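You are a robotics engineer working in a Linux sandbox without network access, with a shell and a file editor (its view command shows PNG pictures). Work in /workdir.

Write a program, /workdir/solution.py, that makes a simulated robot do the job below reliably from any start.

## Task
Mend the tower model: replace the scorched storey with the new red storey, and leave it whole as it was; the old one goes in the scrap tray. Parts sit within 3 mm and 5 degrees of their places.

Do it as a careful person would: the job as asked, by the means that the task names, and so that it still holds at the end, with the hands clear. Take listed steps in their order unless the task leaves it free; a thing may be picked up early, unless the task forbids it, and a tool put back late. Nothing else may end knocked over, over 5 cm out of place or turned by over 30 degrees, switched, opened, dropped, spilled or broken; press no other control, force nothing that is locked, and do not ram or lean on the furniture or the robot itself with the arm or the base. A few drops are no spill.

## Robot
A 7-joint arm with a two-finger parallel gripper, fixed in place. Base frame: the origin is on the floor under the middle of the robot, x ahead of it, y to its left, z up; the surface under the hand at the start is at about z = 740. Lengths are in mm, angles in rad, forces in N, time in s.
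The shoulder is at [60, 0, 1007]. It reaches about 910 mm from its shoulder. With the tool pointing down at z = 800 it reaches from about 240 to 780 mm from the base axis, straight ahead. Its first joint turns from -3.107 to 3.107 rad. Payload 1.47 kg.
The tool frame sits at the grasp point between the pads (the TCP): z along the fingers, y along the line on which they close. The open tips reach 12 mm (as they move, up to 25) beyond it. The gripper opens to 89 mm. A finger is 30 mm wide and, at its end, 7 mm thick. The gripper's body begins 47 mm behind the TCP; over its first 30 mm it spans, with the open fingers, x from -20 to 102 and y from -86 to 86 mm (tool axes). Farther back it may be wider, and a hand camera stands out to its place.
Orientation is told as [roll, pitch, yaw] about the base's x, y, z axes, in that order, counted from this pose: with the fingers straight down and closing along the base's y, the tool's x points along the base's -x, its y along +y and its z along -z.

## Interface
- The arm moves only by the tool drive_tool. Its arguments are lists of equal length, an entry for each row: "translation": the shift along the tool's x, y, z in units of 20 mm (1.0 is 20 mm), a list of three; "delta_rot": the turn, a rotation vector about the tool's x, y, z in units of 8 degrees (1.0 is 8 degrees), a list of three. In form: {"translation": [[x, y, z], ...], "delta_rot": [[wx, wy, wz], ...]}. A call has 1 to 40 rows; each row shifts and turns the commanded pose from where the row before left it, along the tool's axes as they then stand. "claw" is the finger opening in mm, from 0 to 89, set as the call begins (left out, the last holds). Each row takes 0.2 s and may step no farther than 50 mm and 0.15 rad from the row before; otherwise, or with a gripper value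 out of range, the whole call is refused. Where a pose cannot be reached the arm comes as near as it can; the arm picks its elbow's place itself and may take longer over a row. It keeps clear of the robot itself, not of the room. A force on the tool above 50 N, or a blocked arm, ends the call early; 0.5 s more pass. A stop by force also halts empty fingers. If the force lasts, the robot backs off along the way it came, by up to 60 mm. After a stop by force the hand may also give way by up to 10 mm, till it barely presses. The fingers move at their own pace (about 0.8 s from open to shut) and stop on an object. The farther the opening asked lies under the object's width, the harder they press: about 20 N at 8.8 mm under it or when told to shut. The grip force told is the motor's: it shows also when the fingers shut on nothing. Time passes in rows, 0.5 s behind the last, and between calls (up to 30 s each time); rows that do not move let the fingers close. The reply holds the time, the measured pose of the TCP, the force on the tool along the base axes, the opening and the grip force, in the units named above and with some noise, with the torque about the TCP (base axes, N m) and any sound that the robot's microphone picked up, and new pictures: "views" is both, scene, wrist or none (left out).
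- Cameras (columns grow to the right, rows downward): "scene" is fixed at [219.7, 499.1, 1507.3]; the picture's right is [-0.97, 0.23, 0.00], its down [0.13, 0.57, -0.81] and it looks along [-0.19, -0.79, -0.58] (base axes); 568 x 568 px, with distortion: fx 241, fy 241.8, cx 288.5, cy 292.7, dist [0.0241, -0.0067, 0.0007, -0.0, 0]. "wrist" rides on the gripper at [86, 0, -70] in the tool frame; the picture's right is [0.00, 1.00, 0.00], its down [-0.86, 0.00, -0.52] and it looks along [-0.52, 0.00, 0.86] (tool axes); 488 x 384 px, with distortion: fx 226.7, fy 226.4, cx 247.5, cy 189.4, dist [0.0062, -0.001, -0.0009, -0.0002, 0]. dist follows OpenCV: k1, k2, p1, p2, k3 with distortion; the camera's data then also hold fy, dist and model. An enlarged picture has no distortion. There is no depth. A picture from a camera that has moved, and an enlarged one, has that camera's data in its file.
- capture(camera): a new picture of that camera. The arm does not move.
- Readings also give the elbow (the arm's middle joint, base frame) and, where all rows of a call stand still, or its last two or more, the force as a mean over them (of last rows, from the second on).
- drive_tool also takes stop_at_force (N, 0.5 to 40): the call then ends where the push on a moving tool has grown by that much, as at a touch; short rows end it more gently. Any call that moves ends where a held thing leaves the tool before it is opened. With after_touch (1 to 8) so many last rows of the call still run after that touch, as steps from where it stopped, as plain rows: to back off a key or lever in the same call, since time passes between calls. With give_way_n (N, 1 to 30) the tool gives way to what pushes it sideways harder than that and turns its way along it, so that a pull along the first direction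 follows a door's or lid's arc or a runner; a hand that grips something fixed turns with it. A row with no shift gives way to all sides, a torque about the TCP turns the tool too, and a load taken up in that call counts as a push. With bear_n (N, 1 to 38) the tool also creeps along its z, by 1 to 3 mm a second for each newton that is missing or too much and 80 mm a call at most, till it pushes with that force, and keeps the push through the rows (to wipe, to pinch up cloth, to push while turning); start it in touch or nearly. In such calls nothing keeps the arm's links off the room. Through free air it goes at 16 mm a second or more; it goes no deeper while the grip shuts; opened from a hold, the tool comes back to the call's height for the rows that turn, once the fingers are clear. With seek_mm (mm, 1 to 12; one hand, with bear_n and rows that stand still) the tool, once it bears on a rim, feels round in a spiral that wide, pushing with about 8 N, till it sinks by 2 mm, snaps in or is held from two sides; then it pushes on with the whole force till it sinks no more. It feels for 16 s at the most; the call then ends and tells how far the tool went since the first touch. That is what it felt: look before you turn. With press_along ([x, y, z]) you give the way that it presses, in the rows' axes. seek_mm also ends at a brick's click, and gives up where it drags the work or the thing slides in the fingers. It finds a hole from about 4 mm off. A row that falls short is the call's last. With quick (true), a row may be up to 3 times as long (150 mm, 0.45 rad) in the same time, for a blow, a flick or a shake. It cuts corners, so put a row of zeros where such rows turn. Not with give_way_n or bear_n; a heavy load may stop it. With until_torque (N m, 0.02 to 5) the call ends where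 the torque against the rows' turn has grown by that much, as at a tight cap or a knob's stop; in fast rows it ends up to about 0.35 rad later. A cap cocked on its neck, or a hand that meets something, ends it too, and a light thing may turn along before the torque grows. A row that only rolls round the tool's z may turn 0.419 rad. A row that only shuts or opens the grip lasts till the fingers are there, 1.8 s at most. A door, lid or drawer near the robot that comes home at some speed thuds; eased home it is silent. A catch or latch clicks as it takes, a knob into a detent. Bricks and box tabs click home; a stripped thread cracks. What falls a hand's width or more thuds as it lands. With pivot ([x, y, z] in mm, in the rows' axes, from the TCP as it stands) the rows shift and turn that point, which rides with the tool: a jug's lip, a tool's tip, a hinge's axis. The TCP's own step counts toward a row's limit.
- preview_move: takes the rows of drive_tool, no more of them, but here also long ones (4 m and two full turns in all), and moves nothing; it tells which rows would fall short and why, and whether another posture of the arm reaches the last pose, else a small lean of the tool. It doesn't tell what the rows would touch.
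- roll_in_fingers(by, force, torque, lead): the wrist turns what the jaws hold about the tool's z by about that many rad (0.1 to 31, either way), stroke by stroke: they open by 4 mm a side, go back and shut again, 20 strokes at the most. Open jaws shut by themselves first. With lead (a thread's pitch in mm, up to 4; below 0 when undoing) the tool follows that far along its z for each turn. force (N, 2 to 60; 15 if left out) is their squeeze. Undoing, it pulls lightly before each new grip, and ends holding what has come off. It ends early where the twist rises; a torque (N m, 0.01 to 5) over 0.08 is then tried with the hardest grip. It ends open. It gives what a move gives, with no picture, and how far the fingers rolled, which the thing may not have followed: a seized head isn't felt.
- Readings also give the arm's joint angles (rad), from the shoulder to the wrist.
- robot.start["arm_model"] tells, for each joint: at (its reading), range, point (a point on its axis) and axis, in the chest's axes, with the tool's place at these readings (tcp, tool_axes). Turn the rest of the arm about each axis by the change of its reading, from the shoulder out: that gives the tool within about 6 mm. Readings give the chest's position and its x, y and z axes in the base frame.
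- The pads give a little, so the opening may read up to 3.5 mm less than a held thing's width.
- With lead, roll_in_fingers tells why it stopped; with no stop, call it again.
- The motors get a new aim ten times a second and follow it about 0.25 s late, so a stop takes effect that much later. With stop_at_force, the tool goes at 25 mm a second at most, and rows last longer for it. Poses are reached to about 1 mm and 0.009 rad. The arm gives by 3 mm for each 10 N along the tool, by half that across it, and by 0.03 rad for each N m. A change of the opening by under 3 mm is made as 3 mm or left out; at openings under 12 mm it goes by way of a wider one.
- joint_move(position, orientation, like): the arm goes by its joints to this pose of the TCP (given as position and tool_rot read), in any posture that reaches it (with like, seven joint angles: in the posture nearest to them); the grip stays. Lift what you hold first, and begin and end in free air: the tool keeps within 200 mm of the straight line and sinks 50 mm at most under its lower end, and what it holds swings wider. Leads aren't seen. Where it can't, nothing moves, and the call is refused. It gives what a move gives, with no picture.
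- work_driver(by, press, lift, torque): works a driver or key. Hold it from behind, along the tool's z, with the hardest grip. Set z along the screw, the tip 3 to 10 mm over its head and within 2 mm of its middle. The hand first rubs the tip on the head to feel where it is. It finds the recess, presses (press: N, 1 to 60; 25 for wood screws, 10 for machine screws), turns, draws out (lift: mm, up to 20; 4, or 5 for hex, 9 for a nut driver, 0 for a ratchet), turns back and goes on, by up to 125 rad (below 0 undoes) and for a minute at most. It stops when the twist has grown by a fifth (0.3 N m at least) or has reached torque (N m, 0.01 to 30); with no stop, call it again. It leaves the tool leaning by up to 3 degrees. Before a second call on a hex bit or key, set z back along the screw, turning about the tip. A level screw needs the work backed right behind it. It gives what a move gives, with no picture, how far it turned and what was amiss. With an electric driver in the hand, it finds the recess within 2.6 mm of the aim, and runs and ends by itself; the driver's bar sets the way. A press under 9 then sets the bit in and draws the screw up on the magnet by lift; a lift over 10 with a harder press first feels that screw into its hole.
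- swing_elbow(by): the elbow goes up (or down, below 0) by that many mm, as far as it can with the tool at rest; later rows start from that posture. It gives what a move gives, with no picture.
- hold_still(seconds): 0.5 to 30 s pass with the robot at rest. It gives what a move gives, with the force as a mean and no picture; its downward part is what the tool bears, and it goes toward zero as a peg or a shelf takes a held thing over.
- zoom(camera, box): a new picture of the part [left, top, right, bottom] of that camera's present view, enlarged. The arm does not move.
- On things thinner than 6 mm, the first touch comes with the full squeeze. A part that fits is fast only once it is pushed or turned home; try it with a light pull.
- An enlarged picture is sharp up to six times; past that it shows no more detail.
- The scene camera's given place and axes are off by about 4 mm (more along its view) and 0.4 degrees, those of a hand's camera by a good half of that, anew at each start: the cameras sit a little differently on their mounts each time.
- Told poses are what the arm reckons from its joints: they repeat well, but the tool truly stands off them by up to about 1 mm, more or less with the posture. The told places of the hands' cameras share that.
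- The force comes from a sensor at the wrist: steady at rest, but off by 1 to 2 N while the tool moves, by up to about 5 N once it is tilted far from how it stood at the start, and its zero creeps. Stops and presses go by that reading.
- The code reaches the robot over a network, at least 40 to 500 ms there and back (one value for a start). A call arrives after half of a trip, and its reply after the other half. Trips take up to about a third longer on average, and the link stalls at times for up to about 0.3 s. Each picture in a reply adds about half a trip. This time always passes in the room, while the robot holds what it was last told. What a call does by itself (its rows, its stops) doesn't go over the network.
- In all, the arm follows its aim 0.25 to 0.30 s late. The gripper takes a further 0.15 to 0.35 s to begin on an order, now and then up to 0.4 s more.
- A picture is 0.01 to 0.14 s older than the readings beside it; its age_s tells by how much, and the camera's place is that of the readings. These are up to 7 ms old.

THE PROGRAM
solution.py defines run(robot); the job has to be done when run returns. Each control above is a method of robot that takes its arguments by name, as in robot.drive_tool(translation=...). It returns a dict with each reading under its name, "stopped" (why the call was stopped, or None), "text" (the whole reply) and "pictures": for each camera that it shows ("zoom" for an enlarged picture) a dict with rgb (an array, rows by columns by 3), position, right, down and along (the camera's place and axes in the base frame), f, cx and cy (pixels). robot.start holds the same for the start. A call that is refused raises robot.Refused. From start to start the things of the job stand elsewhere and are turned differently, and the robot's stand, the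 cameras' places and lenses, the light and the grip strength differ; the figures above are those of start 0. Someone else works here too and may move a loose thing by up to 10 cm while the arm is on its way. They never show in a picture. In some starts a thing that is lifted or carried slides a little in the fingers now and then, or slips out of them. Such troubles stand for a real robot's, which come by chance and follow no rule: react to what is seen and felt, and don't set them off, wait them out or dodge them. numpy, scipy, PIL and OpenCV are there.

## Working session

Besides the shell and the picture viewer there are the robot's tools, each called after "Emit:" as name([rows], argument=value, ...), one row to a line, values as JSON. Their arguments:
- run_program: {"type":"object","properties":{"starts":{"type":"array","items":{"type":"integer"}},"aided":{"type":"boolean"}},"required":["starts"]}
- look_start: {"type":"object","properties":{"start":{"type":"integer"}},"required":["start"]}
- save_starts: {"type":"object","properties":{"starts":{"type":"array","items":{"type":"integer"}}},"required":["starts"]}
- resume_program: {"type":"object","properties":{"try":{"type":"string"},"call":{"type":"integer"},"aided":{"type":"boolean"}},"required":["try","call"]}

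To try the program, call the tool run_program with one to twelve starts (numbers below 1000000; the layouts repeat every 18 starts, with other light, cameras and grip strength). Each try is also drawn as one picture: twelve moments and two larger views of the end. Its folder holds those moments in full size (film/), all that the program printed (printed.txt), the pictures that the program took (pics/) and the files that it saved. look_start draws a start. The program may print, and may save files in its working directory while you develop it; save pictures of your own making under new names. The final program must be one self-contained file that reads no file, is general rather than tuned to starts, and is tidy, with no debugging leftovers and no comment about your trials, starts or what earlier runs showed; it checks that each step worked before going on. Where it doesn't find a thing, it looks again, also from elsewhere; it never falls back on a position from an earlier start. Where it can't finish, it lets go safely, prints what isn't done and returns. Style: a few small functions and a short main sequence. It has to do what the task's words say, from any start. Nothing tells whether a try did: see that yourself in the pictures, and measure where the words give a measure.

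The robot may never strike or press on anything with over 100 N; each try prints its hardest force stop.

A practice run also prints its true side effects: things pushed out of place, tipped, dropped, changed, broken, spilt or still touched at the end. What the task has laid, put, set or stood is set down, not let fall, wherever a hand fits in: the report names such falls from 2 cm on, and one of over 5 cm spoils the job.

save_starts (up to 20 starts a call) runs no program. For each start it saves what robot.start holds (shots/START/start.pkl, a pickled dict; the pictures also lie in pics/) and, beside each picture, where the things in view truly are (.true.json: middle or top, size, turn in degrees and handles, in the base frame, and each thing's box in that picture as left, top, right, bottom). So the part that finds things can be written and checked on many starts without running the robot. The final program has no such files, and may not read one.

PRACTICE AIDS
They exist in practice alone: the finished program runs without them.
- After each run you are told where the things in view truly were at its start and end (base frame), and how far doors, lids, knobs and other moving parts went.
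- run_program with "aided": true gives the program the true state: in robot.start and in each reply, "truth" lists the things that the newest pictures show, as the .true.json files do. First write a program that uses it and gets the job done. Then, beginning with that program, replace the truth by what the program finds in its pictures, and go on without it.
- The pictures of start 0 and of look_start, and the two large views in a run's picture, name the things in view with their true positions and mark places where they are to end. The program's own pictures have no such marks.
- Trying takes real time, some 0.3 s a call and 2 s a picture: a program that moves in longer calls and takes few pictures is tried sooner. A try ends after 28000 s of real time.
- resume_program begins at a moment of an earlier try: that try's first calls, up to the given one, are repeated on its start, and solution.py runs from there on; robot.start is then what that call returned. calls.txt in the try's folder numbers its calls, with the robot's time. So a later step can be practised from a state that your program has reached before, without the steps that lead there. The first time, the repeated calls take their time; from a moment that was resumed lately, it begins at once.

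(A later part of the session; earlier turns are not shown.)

```bash
cd /workdir && cat src/a_geometry.py src/b_vision.py
```

```text
"""Mends the tower model: takes it down to the scorched storey, puts that in the scrap tray,
sets the red storey in its place and builds the rest up again.

Things are modelled as sets of eight-cornered blocks. They are found by colour in the wrist
camera's pictures and measured by fitting their edges to those pictures.
Poses are 4 x 4 matrices, lengths are in mm and angles in rad.
"""
import itertools
from collections import namedtuple
from contextlib import suppress
from functools import cache

import cv2
import numpy as np
from numpy.linalg import inv, norm
from scipy.spatial.transform import Rotation

TABLE_Z = 740.0
SHOULDER = np.array([60.0, 0.0, 1007.0])
STOREY, BOARD, TRAY_FLOOR = 31.0, 16.0, 4.0          # heights
PEGS = ((0.0, -24.0), (12.5, 24.0))
PEG_PLAY = np.array([0.6, 0.6, 0, 0, 0, 0.008])      # shifts and turns that the pegs allow for
HOVER, LIFT = 60.0, 50.0                             # stand-off of the empty hand, of a held part


class Mishap(Exception):
    """A step went wrong, but may be tried again."""


class Stuck(Exception):
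    """The job cannot be finished."""


# ---------------------------------------------------------------- geometry

FACES = np.array([[0, 2, 3, 1], [4, 5, 7, 6], [0, 1, 5, 4], [2, 6, 7, 3], [0, 4, 6, 2], [1, 3, 7, 5]])


def unit(vectors):
    return vectors / (norm(vectors, axis=-1, keepdims=True) + 1e-12)


def dot(a, b):
    return (a * b).sum(-1)


def pose(shift=(0, 0, 0), turn=(0, 0, 0)):
    frame = np.eye(4)
    frame[:3, :3], frame[:3, 3] = Rotation.from_rotvec(turn).as_matrix(), shift
    return frame


def moved(frame, points):
    return points @ frame[:3, :3].T + frame[:3, 3]


def raised(frame, height):
    return pose((0, 0, height)) @ frame


def heading(frame):
    return np.arctan2(frame[1, 0], frame[0, 0])


def turn_of(frame):
    return Rotation.from_matrix(frame[:3, :3]).as_rotvec()


def step(a, b):
    """Shift and turn that lead from pose a to pose b, in a's axes."""
    change = inv(a) @ b
    return np.r_[change[:3, 3], turn_of(change)]


def near(a, b, distance, degrees):
    change = step(a, b)
    return norm(change[:3]) < distance and norm(change[3:]) < np.radians(degrees)


def block(x, y, z, top_x=None, top_y=None):
    """Corners of a block with these spans; its top may have spans of its own."""
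    ends = ((x, y, z[0]), (top_x or x, top_y or y, z[1]))
    return np.array([(a, b, c) for xs, ys, c in ends for b in ys for a in xs], float)


def box(middle, size):
    return block(*[(m - s / 2, m + s / 2) for m, s in zip(middle, size)])


def planes(blocks):
    """Outward normals and offsets of the blocks' faces."""
    quads = blocks[:, FACES]
    normals = unit(np.cross(quads[:, :, 2] - quads[:, :, 0], quads[:, :, 3] - quads[:, :, 1]))
    return normals, dot(normals, quads[:, :, 0])


def clearance(these, those, enough=30.0):
    """Least gap between two sets of blocks, below 0 where they overlap."""
    apart = np.maximum(these.min(1)[:, None] - those.max(1), those.min(1) - these.max(1)[:, None])
    i, j = np.nonzero(apart.max(2) < enough)
    gaps = [apart.max(2)[i, j]]
    for a, b in ((these[i], those[j]), (those[j], these[i])):
        normals, offsets = planes(a)
        gaps.append(((normals @ b.transpose(0, 2, 1)).min(2) - offsets).max(1))
    return np.max(gaps, 0).min(initial=enough)


def hidden(points, eye, blocks):
    """For each point and each block, whether the block stands between the point and the eye."""
    normals, offsets = planes(blocks)
    rate = np.tensordot(points - eye, normals, (1, 2))
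    crossing = (offsets - normals @ eye) / np.where(rate == 0, 1e-9, rate)
    enter = np.where(rate < 0, crossing, 0).max(2)
    leave = np.where(rate >= 0, crossing, 1).min(2)
    return np.maximum(enter, 0) < np.minimum(leave, 1)


# ---------------------------------------------------------------- models

class Thing:
    """A rigid thing of painted blocks, the first being its body. Its frame has the origin in
    the middle of its underside, x across it and y from its front to its back."""

    def __init__(self, name, pieces):
        self.name, self.pieces, self.paint = name, pieces, pieces[0][1]
        self.pose, self.missing, self.fallen = None, True, False
        self.solids, self.paints = columns(p for p in pieces if np.ptp(p[0], axis=0).min() > 1)
        self.corners = np.concatenate([b for b, paint in pieces if paint == self.paint])
        self.size = np.ptp(self.corners, axis=0)
        self.middle = self.corners.min(0) + self.size / 2
        self.edges, self.marks = columns(edge_samples(pieces)), columns(mark_samples(pieces))

    def blocks(self):
        return moved(self.pose, self.solids)

    def centre(self):
        return moved(self.pose, self.middle)

    def seat(self):
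        """The pose of a part that sits on this one."""
        return pose(self.pose[:3, 3] + (0, 0, self.size[2]), (0, 0, heading(self.pose)))


def columns(rows):
    return [np.array(column) for column in zip(*rows)]


def faces(corners, least_area):
    """Corners and normals of a block's larger faces."""
    for quad in corners[FACES]:
        area = np.cross(quad[2] - quad[0], quad[3] - quad[1]) / 2
        if norm(area) >= least_area:
            yield quad, unit(area)


def edge_samples(pieces):
    """Points along the rims of the faces: place, inward direction, normal and paint."""
    for corners, paint in pieces:
        for quad, normal in faces(corners, 70):
            for a, b in zip(quad, np.roll(quad, -1, 0)):
                count = int(norm(b - a) / 5)
                for i in range(count):
                    yield a + (b - a) * (i + 0.5) / count, unit(np.cross(normal, b - a)), normal, paint


def mark_samples(pieces):
    """Middles of the faces of pegs, holes, windows and the like: place, normal, paint."""
    for corners, paint in pieces:
        for quad, normal in faces(corners, 20):
            if paint != pieces[0][1]:
                yield quad.mean(0), normal, paint


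def holes():
    return [(box((x, y, 0), (6, 6, 0.2)), 'hole') for x, y in PEGS]


def patches(paint, height, on_sides, on_front, on_back):
    """Upright patches on a storey's walls, given by their places along each wall."""
    return ([(box((x, y, 17), (0.2, 8.4, height)), paint) for x in (-27, 27) for y in on_sides]
            + [(box((x, y, 17), (8.4, 0.2, height)), paint) for y, row in ((-40, on_front), (40, on_back)) for x in row])


def storey(paint, balcony=False, sooty=False):
    pieces = [(block((-27, 27), (-40, 40), (0, STOREY)), paint)] + holes()
    pieces += [(box((x, y, STOREY + 4), (6, 6, 8)), 'wood') for x, y in PEGS]
    if balcony:
        pieces.append((block((-21, 21), (-50, -40), (1.5, 10.5)), 'white'))
    if sooty:
        return pieces + patches('soot', 4, (-9, 9, 12), (-8, 8), (-3, 0, 3))
    return pieces + patches('glass', 12.2, (-24, 0, 24), (-16.2, 0, 16.2), (-12.15, 12.15))


def roof():
    return [(block((-27, 27), (-44, 44), (0, 10)), 'slate'),
            (block((-27, 27), (-44, 44), (10, 40), top_y=(-0.1, 0.1)), 'slate'),
            (block((6, 18), (-22, -12), (26, 44)), 'red')] + holes()


def board():
    return [(block((-85, 85), (-53, 75), (0, BOARD)), 'green'),
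            (block((-85, 85), (-75, -53), (0, BOARD)), 'grey')]


def tray():
    walls = [block((64, 67), (-62, 62), (0, 28)), block((-67, 67), (59, 62), (0, 28))]
    walls += [moved(pose(turn=(0, 0, np.pi)), wall) for wall in walls]
    return [(b, 'slate') for b in [block((-67, 67), (-62, 62), (0, TRAY_FLOOR))] + walls]


def hand_blocks(opening):
    """The hand in the tool frame: palm and fingers first, then what the camera cannot see."""
    half = opening / 2
    tip = np.interp(opening, (0, 30, 54, 70, 89), (25.5, 25.2, 22.5, 18.8, 12.3))
    finger = np.array([
        block((-15, 15), (half, half + 11), (tip - 38, tip), top_y=(half, half + 7)),
        block((-17, 17), (half / 2, half + 45), (-75, tip - 36), top_y=(half, half + 18))])
    return np.array([*finger, *moved(pose(turn=(0, 0, np.pi)), finger),
                     block((-27, 27), (-55, 55), (-150, -47)),
                     block((20, 106), (-20, 20), (-125, -50)),
                     block((-85, -20), (-30, 30), (-190, -110)),
                     block((-58, 58), (-58, 58), (-320, -130))])


# ---------------------------------------------------------------- vision

# Colours of upper faces relative to the table's: log red/green, log blue/green, their tolerance,
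# and the least and most lightness. Side faces also catch the light that the table throws back.
PAINTS = {
    'red': (0.50, 0.06, 0.22, -1.8, 0.7),
    'blue': (-0.50, 0.53, 0.19, -1.8, 0.8),
    'yellow': (-0.05, -0.50, 0.24, -1.6, 0.8),
    'cream': (-0.18, 0.13, 0.09, -1.1, 1.1),
    'white': (-0.21, 0.25, 0.09, -0.9, 1.3),
    'paper': (-0.21, 0.25, 0.12, -0.3, 1.5),
    'grey': (-0.26, 0.31, 0.15, -1.3, 0.6),
    'slate': (-0.23, 0.30, 0.15, -4.0, -0.1),
    'green': (-0.38, -0.05, 0.19, -1.4, 0.6),
    'wood': (0.0, 0.03, 0.12, -1.2, 1.0),
    'glass': (-0.22, 0.22, 0.40, -4.0, -0.55),
    'hole': (-0.15, 0.20, 0.50, -4.0, -0.65),
    'soot': (-0.05, 0.22, 0.25, -4.0, -0.65),
}
TABLE_GLOW = np.array([0.06, -0.10])
LOOSE = (10, 10, 10, 0.2, 0.2, 0.2)                  # spreads of a pose: three shifts, three turns
UPRIGHT = (20, 20, 0.05, 0.001, 0.001, 0.2)


def tint(rgb):
    """Log red/green, log blue/green and lightness."""
    red, green, blue = np.moveaxis(np.log(rgb + 4), -1, 0)
    return np.stack([red - green, blue - green, (red + green + blue) / 3], -1)


def ramp(value):
    return np.clip(0.5 + value, 0, 1)


def camera_pose(picture):
    frame = pose(picture['position'])
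    axes = np.transpose([picture['right'], picture['down'], picture['along']])
    frame[:3, :3] = Rotation.from_matrix(axes).as_matrix()
    return frame


class Eye:
    """The wrist camera, with the correction to its told place and the table's colour."""

    def __init__(self, robot, arm):
        self.robot, self.arm = robot, arm
        self.lens = robot.start['pictures']['wrist']
        self.mount = inv(arm.pose) @ camera_pose(self.lens)
        self.correction = np.eye(4)
        rgb = self.lens['rgb']
        self.table = np.median(tint(rgb[:len(rgb) // 2].astype(float)), axis=(0, 1))

    def look(self, point=None, radius=70.0):
        """An enlarged view of what lies round the point, or else the whole view."""
        size = np.array(self.lens['rgb'].shape[1::-1])
        corner, span = np.zeros(2), size
        if point is not None:
            local = moved(inv(self.arm.pose @ self.mount), point)
            scale = self.lens['f'] / max(local[2], 1)
            span = size * np.clip(2 * radius * scale / size[1], 1 / 6, 1)
            middle = local[:2] * scale + (self.lens['cx'], self.lens['cy'])
            corner = np.clip(middle - span / 2, 0, size - span)
        reply = self.robot.zoom(camera='wrist', box=[int(v) for v in (*corner, *(corner + span))])
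        return View(self, reply['pictures']['zoom'])


class View:
    """One picture, with the places of the camera and the hand when it was taken."""

    def __init__(self, eye, picture):
        self.eye, self.told = eye, camera_pose(picture)
        self.f, self.centre = picture['f'], np.array([picture['cx'], picture['cy']])
        self.rgb = cv2.GaussianBlur(picture['rgb'].astype(np.float32), (0, 0), 0.8)
        self.hand = self.told @ inv(eye.mount)
        self.fingers = moved(self.hand, hand_blocks(eye.arm.opening)[:5])

    def camera(self):
        return self.told @ self.eye.correction

    def pixels(self, points):
        local = moved(inv(self.camera()), points)
        return self.f * local[..., :2] / np.maximum(local[..., 2:], 1e-3) + self.centre

    def rays(self, pixels):
        return unit(np.c_[(pixels - self.centre) / self.f, np.ones(len(pixels))]) @ self.camera()[:3, :3].T

    def colours(self, points):
        """The picture's colours at a table of points."""
        pixels = self.pixels(points).astype(np.float32)
        return cv2.remap(self.rgb, pixels, None, cv2.INTER_LINEAR, borderMode=cv2.BORDER_REPLICATE)

    def shows(self, points, blocks):
        """Whether each point is in the picture and not behind a finger or a block."""
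        pixels = self.pixels(points)
        inside = ((pixels > 4) & (pixels < np.array(self.rgb.shape[1::-1]) - 5)).all(1)
        return inside & ~hidden(points, self.camera()[:3, 3], np.concatenate([self.fingers, blocks])).any(1)

    def likeness(self, rgb, paints, rise=0.6):
        """How well colours fit a paint, from 0 to 1, on a face whose normal has this rise.
        Paints and rises may also be given one for each row of colours."""
        model = np.array([PAINTS[p] for p in np.atleast_1d(paints)])[:, None]
        seen = tint(rgb) - self.eye.table
        hue = model[..., :2] + TABLE_GLOW * (1 - np.reshape(rise, (-1, 1, 1)))
        gloom = 0.3 * np.clip(-0.8 - seen[..., 2], 0, 1)
        slack = model[..., 2] + gloom - norm(seen[..., :2] - hue, axis=-1)
        light = np.minimum(seen[..., 2] - model[..., 3], model[..., 4] - seen[..., 2])
        return ramp(slack / 0.06) * ramp(light / 0.3)


def visible(thing, view, others, points, normals):
    """Whether the view shows these points of the thing's surface, and not just edge on."""
    facing = dot(normals, unit(moved(inv(thing.pose), view.camera()[:3, 3]) - points)) > 0.15
    facing[facing] = view.shows(moved(thing.pose, (points + 0.5 * normals)[facing]),
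                                np.concatenate([thing.blocks(), others]))
    return facing


Scan = namedtuple('Scan', 'points across outline offsets steps inside outside grain')


def scan_edges(thing, view, others, reach):
    """Scans the picture across the thing's visible edges, up to reach on either side. Gives each
    scan's point and direction in the thing's frame, whether it crosses an outline, the offsets and
    strengths of the steps in colour along it, and how well the paint fits before and behind them."""
    shown = visible(thing, view, others, thing.edges[0] + 0.7 * thing.edges[1], thing.edges[2])
    if shown.sum() < 12:
        raise Mishap(f'the {thing.name} is out of sight')
    points, inward, normals, paints = (column[shown] for column in thing.edges)
    eye = moved(inv(thing.pose), view.camera()[:3, 3])
    across = unit(np.cross(np.cross(normals, inward), eye - points))
    across *= -np.sign(dot(across, inward))[:, None]
    beyond = hidden(3 * (points + 1.5 * across) - 2 * eye, eye, thing.solids)
    outline = ~(beyond & (paints[:, None] == thing.paints)).any(1)
    grain = norm(eye - points, axis=1).mean() / view.f
    along = np.arange(-int(reach / grain) - 6, int(reach / grain) + 7) * grain
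    rgb = view.colours(moved(thing.pose, points[:, None] + along[:, None] * across[:, None]))
    slope = norm(rgb[:, 2:] - rgb[:, :-2], axis=2) / (rgb[:, 1:-1].mean(2) + 20)
    before, here, after = slope[:, 1:-3], slope[:, 2:-2], slope[:, 3:-1]
    peak = (here > before) & (here >= after)
    offsets = along[3:-3] + peak * grain * (after - before) / (4 * here - 2 * before - 2 * after + 1e-6)
    like = view.likeness(rgb, paints, normals @ thing.pose[2, :3])
    return Scan(points, across, outline, offsets, peak * here ** 2 / (here ** 2 + 0.01), like[:, :-6], like[:, 6:], grain)


def solve(scans, prior, so_far, reach):
    """The change of the unknowns that lays the edges on the steps in colour."""
    change = np.zeros(len(prior))
    for blur in np.geomspace(reach / 2, 0.3, 10):
        matrix, vector = np.diag(prior), -prior * so_far
        for rows, offsets, strengths, grain in scans:
            spread = max(blur, grain)
            votes = strengths * np.exp(-0.5 * ((offsets - (rows @ change)[:, None]) / spread) ** 2)
            weights = 1 / (votes.sum(1) + 0.1) / (2 * spread) ** 2
            matrix = matrix + rows.T @ (rows * (weights * votes.sum(1))[:, None])
            vector = vector + rows.T @ (weights * dot(votes, offsets))
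        change = np.linalg.solve(matrix, vector)
    return change


def fit(thing, views, others, reach, spread=LOOSE, camera_spread=(1e-4,) * 6):
    """Refines the thing's pose, and the camera's correction if that is given some spread."""
    eye, first = views[0].eye, thing.pose
    prior = 1 / np.r_[spread, camera_spread] ** 2
    correction = eye.correction
    for span in (reach, reach / 2, 2, 2):
        scans = []
        for view in views:
            scan, to_camera = scan_edges(thing, view, others, span), inv(view.camera()) @ thing.pose
            seen = scan.across @ to_camera[:3, :3].T
            rows = np.c_[scan.across, np.cross(scan.points, scan.across),
                         -seen, -np.cross(moved(to_camera, scan.points), seen)]
            strengths = scan.steps * (0.1 + 0.9 * scan.inside) * (1 - 0.7 * scan.outline[:, None] * scan.outside)
            scans.append((rows, scan.offsets, strengths, scan.grain))
        change = solve(scans, prior, np.r_[step(first, thing.pose), step(correction, eye.correction)], span)
        thing.pose = thing.pose @ pose(change[:3], change[3:6])
        if len(views) > 1:
            eye.correction = eye.correction @ pose(change[6:9], change[9:])


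def rate_marks(thing, view, others):
    """For each kind of mark in sight, how much likelier its colour is there than the body's.
    Holes are told by being darker than the face beside them."""
    if not thing.marks:
        return []
    points, normals, paints = thing.marks
    rgb, beside = (view.colours(moved(thing.pose, places)[:, None]) for places in (points, points * (0.5, 0.5, 1)))
    rise, darker = normals @ thing.pose[2, :3], (tint(beside) - tint(rgb))[:, 0, 2]
    agree = (view.likeness(rgb, paints, rise) - view.likeness(rgb, thing.paint, rise))[:, 0]
    agree = np.where(paints == 'hole', np.clip(4 * darker - 0.5, -0.25, 1), agree)
    shown = visible(thing, view, others, points, normals)
    kinds = [agree[shown & (paints == paint)] for paint in set(paints[shown])]
    return [kind.sum() / (len(kind) + 1) for kind in kinds]


def rate(thing, view, others):
    """Whether the picture bears out the thing's outlines, paint and marks, and a score for that."""
    scan = scan_edges(thing, view, others, 2)
    close = abs(scan.offsets) < thing.size.max() / 120 + scan.grain
    found = (scan.steps * close * (1 - 0.6 * scan.outside)).max(1)[scan.outline] > 0.35
    edges = found.sum() / max(len(found), thing.size[:2].sum() / 4)
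    paint = scan.inside[:, :scan.inside.shape[1] // 2 + 1].max(1).mean()
    marks = sorted(rate_marks(thing, view, others)) or [0]
    return edges > 0.75 and paint > 0.6 and marks[len(marks) // 4] > -0.2, edges + (paint + sum(marks)) / 2


def looks_gone(thing, view, others):
    """Whether the thing's place is in sight and much of it shows another colour."""
    rims = thing.edges[0][thing.edges[3] == thing.paint]
    points = moved(thing.pose, 0.75 * rims + 0.25 * thing.middle)
    shown, rgb = view.shows(points, others), view.colours(points[None])
    like = np.maximum(view.likeness(rgb, thing.paint), view.likeness(rgb, 'hole'))[0]
    return shown.mean() > 0.4 and like[shown].mean() < 0.6


def blobs(view, paint, covers, least):
    """Convex outlines of the largest uncovered patches of this paint that are so many pixels wide
    at least, and of the first two together in case that something cuts across them."""
    mask = (view.likeness(view.rgb, paint) > 0.5).astype(np.uint8)
    for cover in (*view.fingers, *covers):
        cv2.fillConvexPoly(mask, cv2.convexHull(view.pixels(cover).clip(-1e4, 1e4).astype(np.int32)), 0)
    mask = cv2.morphologyEx(mask, cv2.MORPH_OPEN, np.ones((least, least), np.uint8))
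    contours = cv2.findContours(mask, cv2.RETR_EXTERNAL, cv2.CHAIN_APPROX_SIMPLE)[0]
    patches = sorted(contours, key=cv2.contourArea, reverse=True)[:6]
    if len(patches) > 1:
        patches.append(np.concatenate(patches[:2]))
    return [cv2.convexHull(patch)[:, 0] for patch in patches]


def match_outline(thing, view, outline, turns, count):
    """Those of the turns, made up to poses, in which the thing's outline fits a patch best."""
    rays = view.rays(outline)
    axis = unit(rays.mean(0))
    frame = Rotation.align_vectors([axis], [(0, 0, 1)])[0].as_matrix()
    angles = np.arange(24) * np.pi / 12
    ways = np.array([np.cos(angles), np.sin(angles)])
    target = ((rays @ frame[:, :2] / (rays @ axis)[:, None]) @ ways).max(0)
    corners = (thing.corners - thing.middle) @ turns.as_matrix().transpose(0, 2, 1) @ frame
    places = np.tile((0.0, 0.0, 300.0), (len(turns), 1))
    for _ in range(4):
        local = corners + places[:, None]
        extent = (local[..., :2] / local[..., 2:] @ ways).max(1)
        places[:, :2] += (target - extent) @ ways.T / 12 * places[:, 2:]
        places *= extent.mean(1, keepdims=True) / target.mean()
    best = []
    for i in np.argsort(abs(extent - target).mean(1))[:40 * count]:
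        guess = pose(view.camera()[:3, 3] + frame @ places[i], turns[i].as_rotvec()) @ pose(-thing.middle)
        if not any((abs(np.diag(inv(other) @ guess)) > 0.97).all() for other in best):
            best.append(guess)
    return best[:count]


def flipped(thing, frame, axis):
    return frame @ pose(thing.middle, np.pi * np.eye(3)[axis]) @ pose(-thing.middle)


def best_fit(thing, view, others, guesses, reach, spread):
    """Fits each guess and keeps the best, in doubt the first; tells whether the picture bears it out."""
    results = [(False, -9.0, thing.pose)]
    for rank, (thing.pose, span) in enumerate([(guess, reach) for guess in guesses] + [(guesses[0], 3)]):
        with suppress(Mishap):
            fit(thing, [view], others, span, spread)
            convincing, score = rate(thing, view, others)
            results.append((convincing, score + 0.05 * (rank % len(guesses) == 0), thing.pose))
    convincing, _, thing.pose = max(results, key=lambda result: result[1])
    return convincing


def recognise(thing, view, others, outline, upright):
    """Gives the thing the pose that explains a patch best; tells whether that is convincing."""
    level = Rotation.from_euler('z', np.arange(0, 360, 5)[:, None], degrees=True)
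    if upright:
        eye = view.camera()[:3, 3]
        guesses = match_outline(thing, view, outline, level, 3)
        for guess in guesses:
            ray = moved(guess, thing.middle) - eye
            guess[:3, 3] += ray * (TABLE_Z - guess[2, 3]) / ray[2]
    else:
        lying = Rotation.concatenate([level * side for side in Rotation.create_group('O')])
        guesses = match_outline(thing, view, outline, lying, 4)
        guesses += match_outline(thing, view, outline, Rotation.random(6000, random_state=0), 8)
    spread, axes = (UPRIGHT, (2,)) if upright else (LOOSE, (0, 1, 2))
    guesses += [flipped(thing, guess, 2) for guess in guesses]
    best_fit(thing, view, others, guesses, thing.size.max() / 8, spread)
    twins = [thing.pose] + [flipped(thing, thing.pose, axis) for axis in axes]
    return best_fit(thing, view, others, twins, 4, spread)
```

```bash
cd /workdir && cat src/c_arm.py src/d_plan.py
```

```text
# ---------------------------------------------------------------- arm

DOWN = np.array([0.0, 0.0, -1.0])
NEAR_ENOUGH = (0.8, 0.8, 1.2, 0.009, 0.009, 0.009)   # the arm moves in steps of 1 mm and 0.009 rad


def bearing(point):
    return np.arctan2(point[1] - SHOULDER[1], point[0] - SHOULDER[0])


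def around(angle, distance, height):
    """The point at this bearing and distance from the shoulder."""
    return np.r_[SHOULDER[:2] + distance * np.array([np.cos(angle), np.sin(angle)]), height]


def hand_pose(posture):
    """The tool's pose for a posture: position, lean (turns about x and y) and twist.
    At no twist the camera is on the side away from the shoulder."""
    upright = pose(turn=(0, 0, bearing(posture) + posture[5])) @ pose(turn=(np.pi, 0, 0))
    return pose(posture[:3], (*posture[3:5], 0)) @ upright


def posture_of(hand, about=0.0):
    """The reverse of hand_pose, with the twist within half a turn of about."""
    lean = unit(np.cross(DOWN, hand[:3, 2])) * np.arccos(np.clip(-hand[2, 2], -1, 1))
    twist = heading(pose(turn=-lean) @ hand) - bearing(hand[:3, 3])
    return np.r_[hand[:3, 3], lean[:2], (twist - about + np.pi) % (2 * np.pi) + about - np.pi]


def aimed(point, distance, twist=0.0, outward=0.0, leftward=0.0):
    """The tool pointing at the point from a distance, leaning from the vertical as told."""
    lean = Rotation.from_euler('z', bearing(point)).apply((leftward, -outward, 0))
    return backed(hand_pose(np.r_[point, lean[:2], twist]), distance)


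def backed(hand, distance=HOVER):
    return hand @ pose((0, 0, -distance))


def within_reach(hand):
    """A quick estimate, to spare asking the arm about hopeless poses."""
    flange = backed(hand, 247)[:3, 3] - SHOULDER
    aside = norm(np.cross(flange, hand[:3, 2])) - 76
    return np.hypot(aside, flange @ hand[:3, 2]) < 655 and abs(posture_of(hand)[5]) < 2.8


class Arm:
    """Moves the tool along straight lines from its measured pose, and keeps track of what it holds."""

    def __init__(self, robot):
        self.robot, self.held, self.width, self.pose = robot, None, None, None
        self.read(robot.start)

    def read(self, reply):
        turn = Rotation.from_euler('xyz', reply['tool_rot']) * Rotation.from_euler('y', np.pi)
        before, self.pose = self.pose, pose(reply['position'], turn.as_rotvec())
        self.opening, self.joints, self.force = reply['opening'], reply['joint angles'], np.array(reply['wrist_force'])
        part = self.held
        if part:
            part.pose = self.pose @ inv(before) @ part.pose
            if 'left the tool' in (reply['stopped'] or '') or self.opening < self.width - 8:
                self.held, part.missing, part.fallen = None, True, True
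                raise Mishap(f'the {part.name} slipped out of the fingers')

    def way(self, stops, pace, turn=0.13):
        """Poses from the present one through the stops, at most a pace and a turn apart."""
        postures = [posture_of(stop, -0.1 * self.joints[6]) for stop in (self.pose, *stops)]
        poses = [self.pose]
        for a, b in zip(postures, postures[1:]):
            swing = abs(bearing(b) - bearing(a) + b[5] - a[5]) + norm(b[3:5] - a[3:5])
            count = 1 + int(max(norm(b[:3] - a[:3]) / pace, swing / turn))
            poses += [hand_pose(a + (b - a) * (i + 1) / count) for i in range(count)]
        return poses

    @staticmethod
    def rows(poses):
        steps = np.array([step(a, b) for a, b in zip(poses, poses[1:])])
        return dict(translation=(steps[:, :3] / 20).tolist(), delta_rot=(steps[:, 3:] / np.radians(8)).tolist())

    def reaches(self, stops):
        return all(map(within_reach, stops[-1:])) and 'would fall short' not in self.robot.preview_move(
            **self.rows(self.way(stops, 120, 0.5)[:41]))

    def move(self, goal, pace=35.0, **options):
        """Moves to the goal; tells whether a touch ended the move."""
        poses = self.way([goal], pace, 0.11)
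        for i in range(0, len(poses) - 1, 40):
            reply = self.robot.drive_tool(**self.rows(poses[i:i + 41]), **options)
            self.read(reply)
            if reply['stopped'] and 'stop_at_force' not in options:
                raise Mishap(reply['stopped'])
            if reply['stopped']:
                return True
        if not near(self.pose, goal, 15, 6):
            raise Mishap('the arm fell short')
        return False

    def home_in(self, goal):
        """Moves gently to the goal, and again along each axis that is still off; tells whether the way was free."""
        force = self.force
        for share in (1, 0.8, 0.8, 0.8):
            place = self.pose[:3, 3]
            error = np.r_[goal[:3, 3] - place, self.pose[:3, :3] @ step(self.pose, goal)[3:]]
            error *= share * (abs(error) > NEAR_ENOUGH)
            if not error.any():
                break
            aim = pose(place + error[:3], error[3:]) @ pose(-place) @ self.pose
            if self.move(aim, 5, stop_at_force=6) or norm(self.force - force) > 3.5:
                return False
        return True

    def wound_up(self):
        return max(abs(self.joints[2]), abs(self.joints[4])) > 1.5

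    def unwind(self):
        """Gets the joints back to their usual posture, by way of one that is stretched out high over the table."""
        angle = bearing(self.pose[:3, 3])
        for distance, height, lean, bends in ((660, 1255, 1.24, (0, 1.9, 0)), (433, 1158, 0.34, (-0.4, 2.0, 1.2))):
            hand = aimed(around(angle, distance, height), 0, 0, lean)
            turn = Rotation.from_matrix(hand[:3, :3]) * Rotation.from_euler('y', -np.pi)
            with suppress(self.robot.Refused):
                self.read(self.robot.joint_move(position=hand[:3, 3].tolist(), orientation=turn.as_euler('xyz').tolist(),
                                                like=[angle, bends[0], 0, bends[1], 0, bends[2], 0]))

    def lower(self, depth, pace):
        self.move(raised(self.pose, -depth), pace, stop_at_force=5)

    def grip(self, opening):
        self.read(self.robot.drive_tool(translation=[[0, 0, 0]], delta_rot=[[0, 0, 0]], claw=float(opening)))


# ---------------------------------------------------------------- the table and what is due

def resting(part, place, yaw, turn=(0, 0, 0)):
    """The part's pose when it is turned so and touches the table with its middle over the place."""
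    frame = pose(place, (0, 0, yaw)) @ pose(turn=turn) @ pose(-part.middle)
    return raised(frame, place[2] - moved(frame, part.solids)[..., 2].min())


def apart(a, b):
    return norm((a - b)[:2])


def distance_to_line(point, a, b):
    return apart(point, a + np.clip(dot(point - a, b - a) / (dot(b - a, b - a) + 1e-9), 0, 1) * (b - a))


class Room:
    """What is known of the table: the things, and where something else stands on it."""

    def __init__(self):
        self.board, self.tray = Thing('baseboard', board()), Thing('scrap tray', tray())
        self.old, self.new = Thing('scorched storey', storey('red', sooty=True)), Thing('red storey', storey('red'))
        ground = Thing('grey storey', storey('grey'))
        upper = [Thing('cream storey', storey('cream', balcony=True)), Thing('yellow storey', storey('yellow')),
                 Thing('blue storey', storey('blue', balcony=True)), Thing('white storey', storey('white')),
                 Thing('roof', roof())]
        self.before, self.after = [ground, self.old, *upper], [ground, self.new, *upper]
        self.parts = [self.old, *self.after]
        self.clutter = np.empty((0, 8, 3))
        self.blocked = []                            # poses that the hand could not get to

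    def things(self, but=None):
        return [t for t in (self.board, self.tray, *self.parts) if t.pose is not None and t is not but]

    def blocks(self, but=None):
        return np.concatenate([np.empty((0, 8, 3))] + [thing.blocks() for thing in self.things(but)])

    def obstacles(self, but=None):
        table = block((-2000, 2000), (-2000, 2000), (0, self.place()[2]))
        return np.concatenate([self.blocks(but), self.clutter, [table]])

    def place(self, x=0.0, y=0.0):
        """A point on the table, given in the baseboard's frame."""
        return moved(self.board.pose, np.array([x, y, 0]))

    def on_board(self, thing):
        return apart(thing.centre(), self.place()) < 75

    def free_places(self, part, room):
        """Places before and beside the tower with so much room round them, the handiest first."""
        tower, others = self.place(), [t.centre() for t in self.things(part) if not self.on_board(t)]
        blocks, yaw = np.concatenate([self.blocks(part), self.clutter]), heading(self.board.pose)

        def is_free(place):
            plot = moved(pose(place, (0, 0, yaw)), box((0, 0, 20), (54, 90, 40)))
            return apart(place, tower) > 170 and clearance(plot[None], blocks, room) >= room

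        def cost(place):
            crossings = [min(distance_to_line(o, tower, place), distance_to_line(place, tower, o)) < 75 for o in others]
            return apart(place, tower) + 70 * sum(crossings)

        grid = [self.place(x, y) for x in range(-330, 331, 15) for y in range(-270, 1, 15)]
        return sorted(filter(is_free, grid), key=cost)

    def parking(self, part, room=45):
        return [resting(part, place, heading(self.board.pose)) for place in self.free_places(part, room)[:120:6]]

    def detours(self, part):
        """Sets of poses on the free table from which the part is easier to take:
        upright, on an end, tipped so far that it settles upright, and as it lies."""
        places = self.free_places(part, 90)[:60:20] + self.free_places(part, 40)[:1]
        yaws = heading(self.board.pose) + np.radians([0, 45, -45, 90, -90, 135, -135, 180])
        yield [resting(part, place, yaw) for place in places for yaw in yaws[:5]]
        if part.pose[2, 2] < 0.7:
            angle = 1.0 if part.name == 'roof' else np.pi / 2
            on_end = [(-angle, 0, 0)] if 'white' in part.paints[1:] else [(-angle, 0, 0), (angle, 0, 0)]
            for turns in (on_end, [(0, 0.8, 0), (0, -0.8, 0)], [turn_of(part.pose)]):
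                yield [resting(part, place, yaw, turn) for place in places for yaw in yaws for turn in turns]

    def seat_on(self, support):
        """The pose for a part on the support, as near to the tower's axis as the pegs allow."""
        change = np.clip(step(support.seat(), self.after[0].seat()), -PEG_PLAY, PEG_PLAY)
        return support.seat() @ pose(change[:3], change[3:])

    def built(self):
        """The baseboard and the parts that sit on it as they should in the end."""
        built = [self.board]
        for part in self.after:
            if part.missing or part.fallen or not near(part.pose, built[-1].seat(), 4, 3.5):
                break
            built.append(part)
        return built

    def scrapped(self):
        if self.tray.missing or self.old.missing or self.old.fallen:
            return False
        return (abs(moved(inv(self.tray.pose), self.old.centre()) - (0, 0, 19.5)) < (40, 40, 5)).all()

    def undone(self):
        jobs = [f'set the {part.name} on the tower' for part in self.after[len(self.built()) - 1:]]
        return jobs if self.scrapped() else ['put the scorched storey in the tray'] + jobs

    def tasks(self):
        """The part to move next, then those that may be in its way: each with the poses that it
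        may be brought to and the thing that is to bear it, if that is not the table."""
        built = self.built()
        wanted = self.after[len(built) - 1:len(built)] if self.scrapped() else [self.old]
        astray = [part for part in self.parts if part not in built and (part.fallen or self.on_board(part))]
        part = max(astray or wanted, key=lambda other: other.centre()[2])
        if part is self.old:
            yield part, [self.tray.pose @ pose((0, 0, TRAY_FLOOR), (0, 0, yaw))
                         for yaw in np.radians(np.arange(0, 360, 30))], self.tray
        elif [part] == wanted and len(astray) <= 1:
            yield part, [built[-1].seat()], built[-1]
        else:
            yield part, self.parking(part), None
        for other in sorted(self.parts, key=lambda other: apart(other.centre(), part.centre())):
            above = [p for p in self.parts if apart(p.centre(), other.centre()) < 45
                     and p.centre()[2] > other.centre()[2]]
            if other is not part and apart(other.centre(), part.centre()) < 130 and not above:
                yield other, self.parking(other, 80), None


# ---------------------------------------------------------------- grasps and ways

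GRIP_SHIFTS = sorted(itertools.product((0, 6, -6, 12, -12, 19, -19), (12, 16, 20, 24)),
                     key=lambda shift: abs(shift[0]) + shift[1])

Plan = namedtuple('Plan', 'grasp width opening goal')


def grasps(part):
    """Ways to turn the tool on a part, in the part's frame, with the width between the fingers."""
    for axis, sign, angle in itertools.product((0, 2, 1), (1, -1), np.radians(np.arange(0, 360, 10))):
        if part.size[axis] < 85:
            across, first = sign * np.eye(3)[axis], np.eye(3)[axis - 1]
            grasp = pose(part.middle)
            grasp[:3, :3] = np.transpose([np.cross(across, first), across, first])
            yield grasp @ pose(turn=(0, angle, 0)), part.size[axis]


def effort(hand):
    """How awkward a pose of the tool is; infinite if it is out of the question."""
    if hand[2, 2] > -0.3 or not (within_reach(backed(hand, 12)) and within_reach(backed(hand, HOVER + 12))):
        return np.inf
    posture = posture_of(hand)
    return norm(posture[3:5]) + 0.025 * posture[5] ** 2


def squared_up(part, hand):
    """The part's pose once the fingers have shut on it: midway between them and flat against them."""
    local = inv(hand) @ part.pose
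    across = local[:3, np.argmax(abs(local[1, :3]))]
    middle = moved(local, part.middle)
    return hand @ pose(middle * (1, 0, 1), np.cross(across, (0, np.sign(across[1]), 0))) @ pose(-middle) @ local


def choose(room, arm, part, goals, leeway):
    """The least awkward grasp that takes the part to one of the goals, with so much leeway round the hand."""
    obstacles = room.obstacles(part)
    ways = [Plan(turned, width, min(width + 6 + 2.5 * leeway, 89.0), None)
            for turned, width in grasps(part) if effort(part.pose @ turned) < np.inf]

    @cache
    def bulk(width, opening):
        blocks = np.concatenate([hand_blocks(width), hand_blocks(opening)])
        return blocks + np.sign(blocks - blocks.mean(1, keepdims=True)) * (leeway, leeway, 0)

    def fits(plan, frame):
        hand, blocks = frame @ plan.grasp, bulk(plan.width, plan.opening)
        return (all(clearance(moved(backed(hand, back), blocks), obstacles, 3) >= 3 for back in (0, HOVER / 2, HOVER))
                and not any(near(hand, other, 10, 15) for other in room.blocked))

    @cache
    def holds(index):
        way = ways[index]
        shifted = [way._replace(grasp=way.grasp @ pose((shift, 0, -back))) for shift, back in GRIP_SHIFTS]
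        return [plan for plan in shifted
                if clearance(moved(plan.grasp, hand_blocks(way.width + 4)), part.solids) > 1.5 and fits(plan, part.pose)]

    options = sorted((effort(part.pose @ way.grasp) + effort(goal @ way.grasp) + 0.01 * rank + 0.3 * (way.width != 54),
                      index, rank) for index, way in enumerate(ways) for rank, goal in enumerate(goals))
    plans = (next((plan._replace(goal=goals[rank]) for plan in holds(index) if fits(plan, goals[rank])), None)
             for cost, index, rank in options if cost < np.inf)
    for plan in itertools.islice(filter(None, plans), 40):
        take, leave = part.pose @ plan.grasp, plan.goal @ plan.grasp
        if arm.reaches([backed(take), take, raised(take, LIFT), raised(leave, LIFT), leave, backed(leave)]):
            return plan
    return None


def route(arm, goal, blocks, obstacles):
    """Stops on a short way to the goal on which the blocks that ride with the tool stay clear."""
    start, end = arm.pose[:3, 3], goal[:3, 3]
    margin = min(15, *(clearance(moved(hand, blocks), obstacles) - 2 for hand in (arm.pose, goal)))
    options = [[goal]]
    for height in (start[2], end[2], *np.arange(min(start[2], end[2]) + 30, 1130, 30)):
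        up, over = raised(arm.pose, height - start[2]), raised(goal, height - end[2])
        inward = (posture_of(up) + posture_of(over)) / 2
        inward[:3] = around(bearing(inward), 370, height)
        via = hand_pose(inward)
        options += [[up, over, goal], [up, via, over, goal], [via, over, goal], [up, via, goal], [via, goal]]

    def length(stops):
        return norm(np.diff([start] + [stop[:3, 3] for stop in stops], axis=0), axis=1).sum()

    for stops in sorted(options, key=length):
        stops = [b for a, b in zip([arm.pose] + stops, stops) if not near(a, b, 0.1, 0.1)] or [goal]
        if (all(clearance(moved(hand, blocks), obstacles, 15) >= margin for hand in arm.way(stops, 12))
                and arm.reaches(stops)):
            return stops
    return None
```

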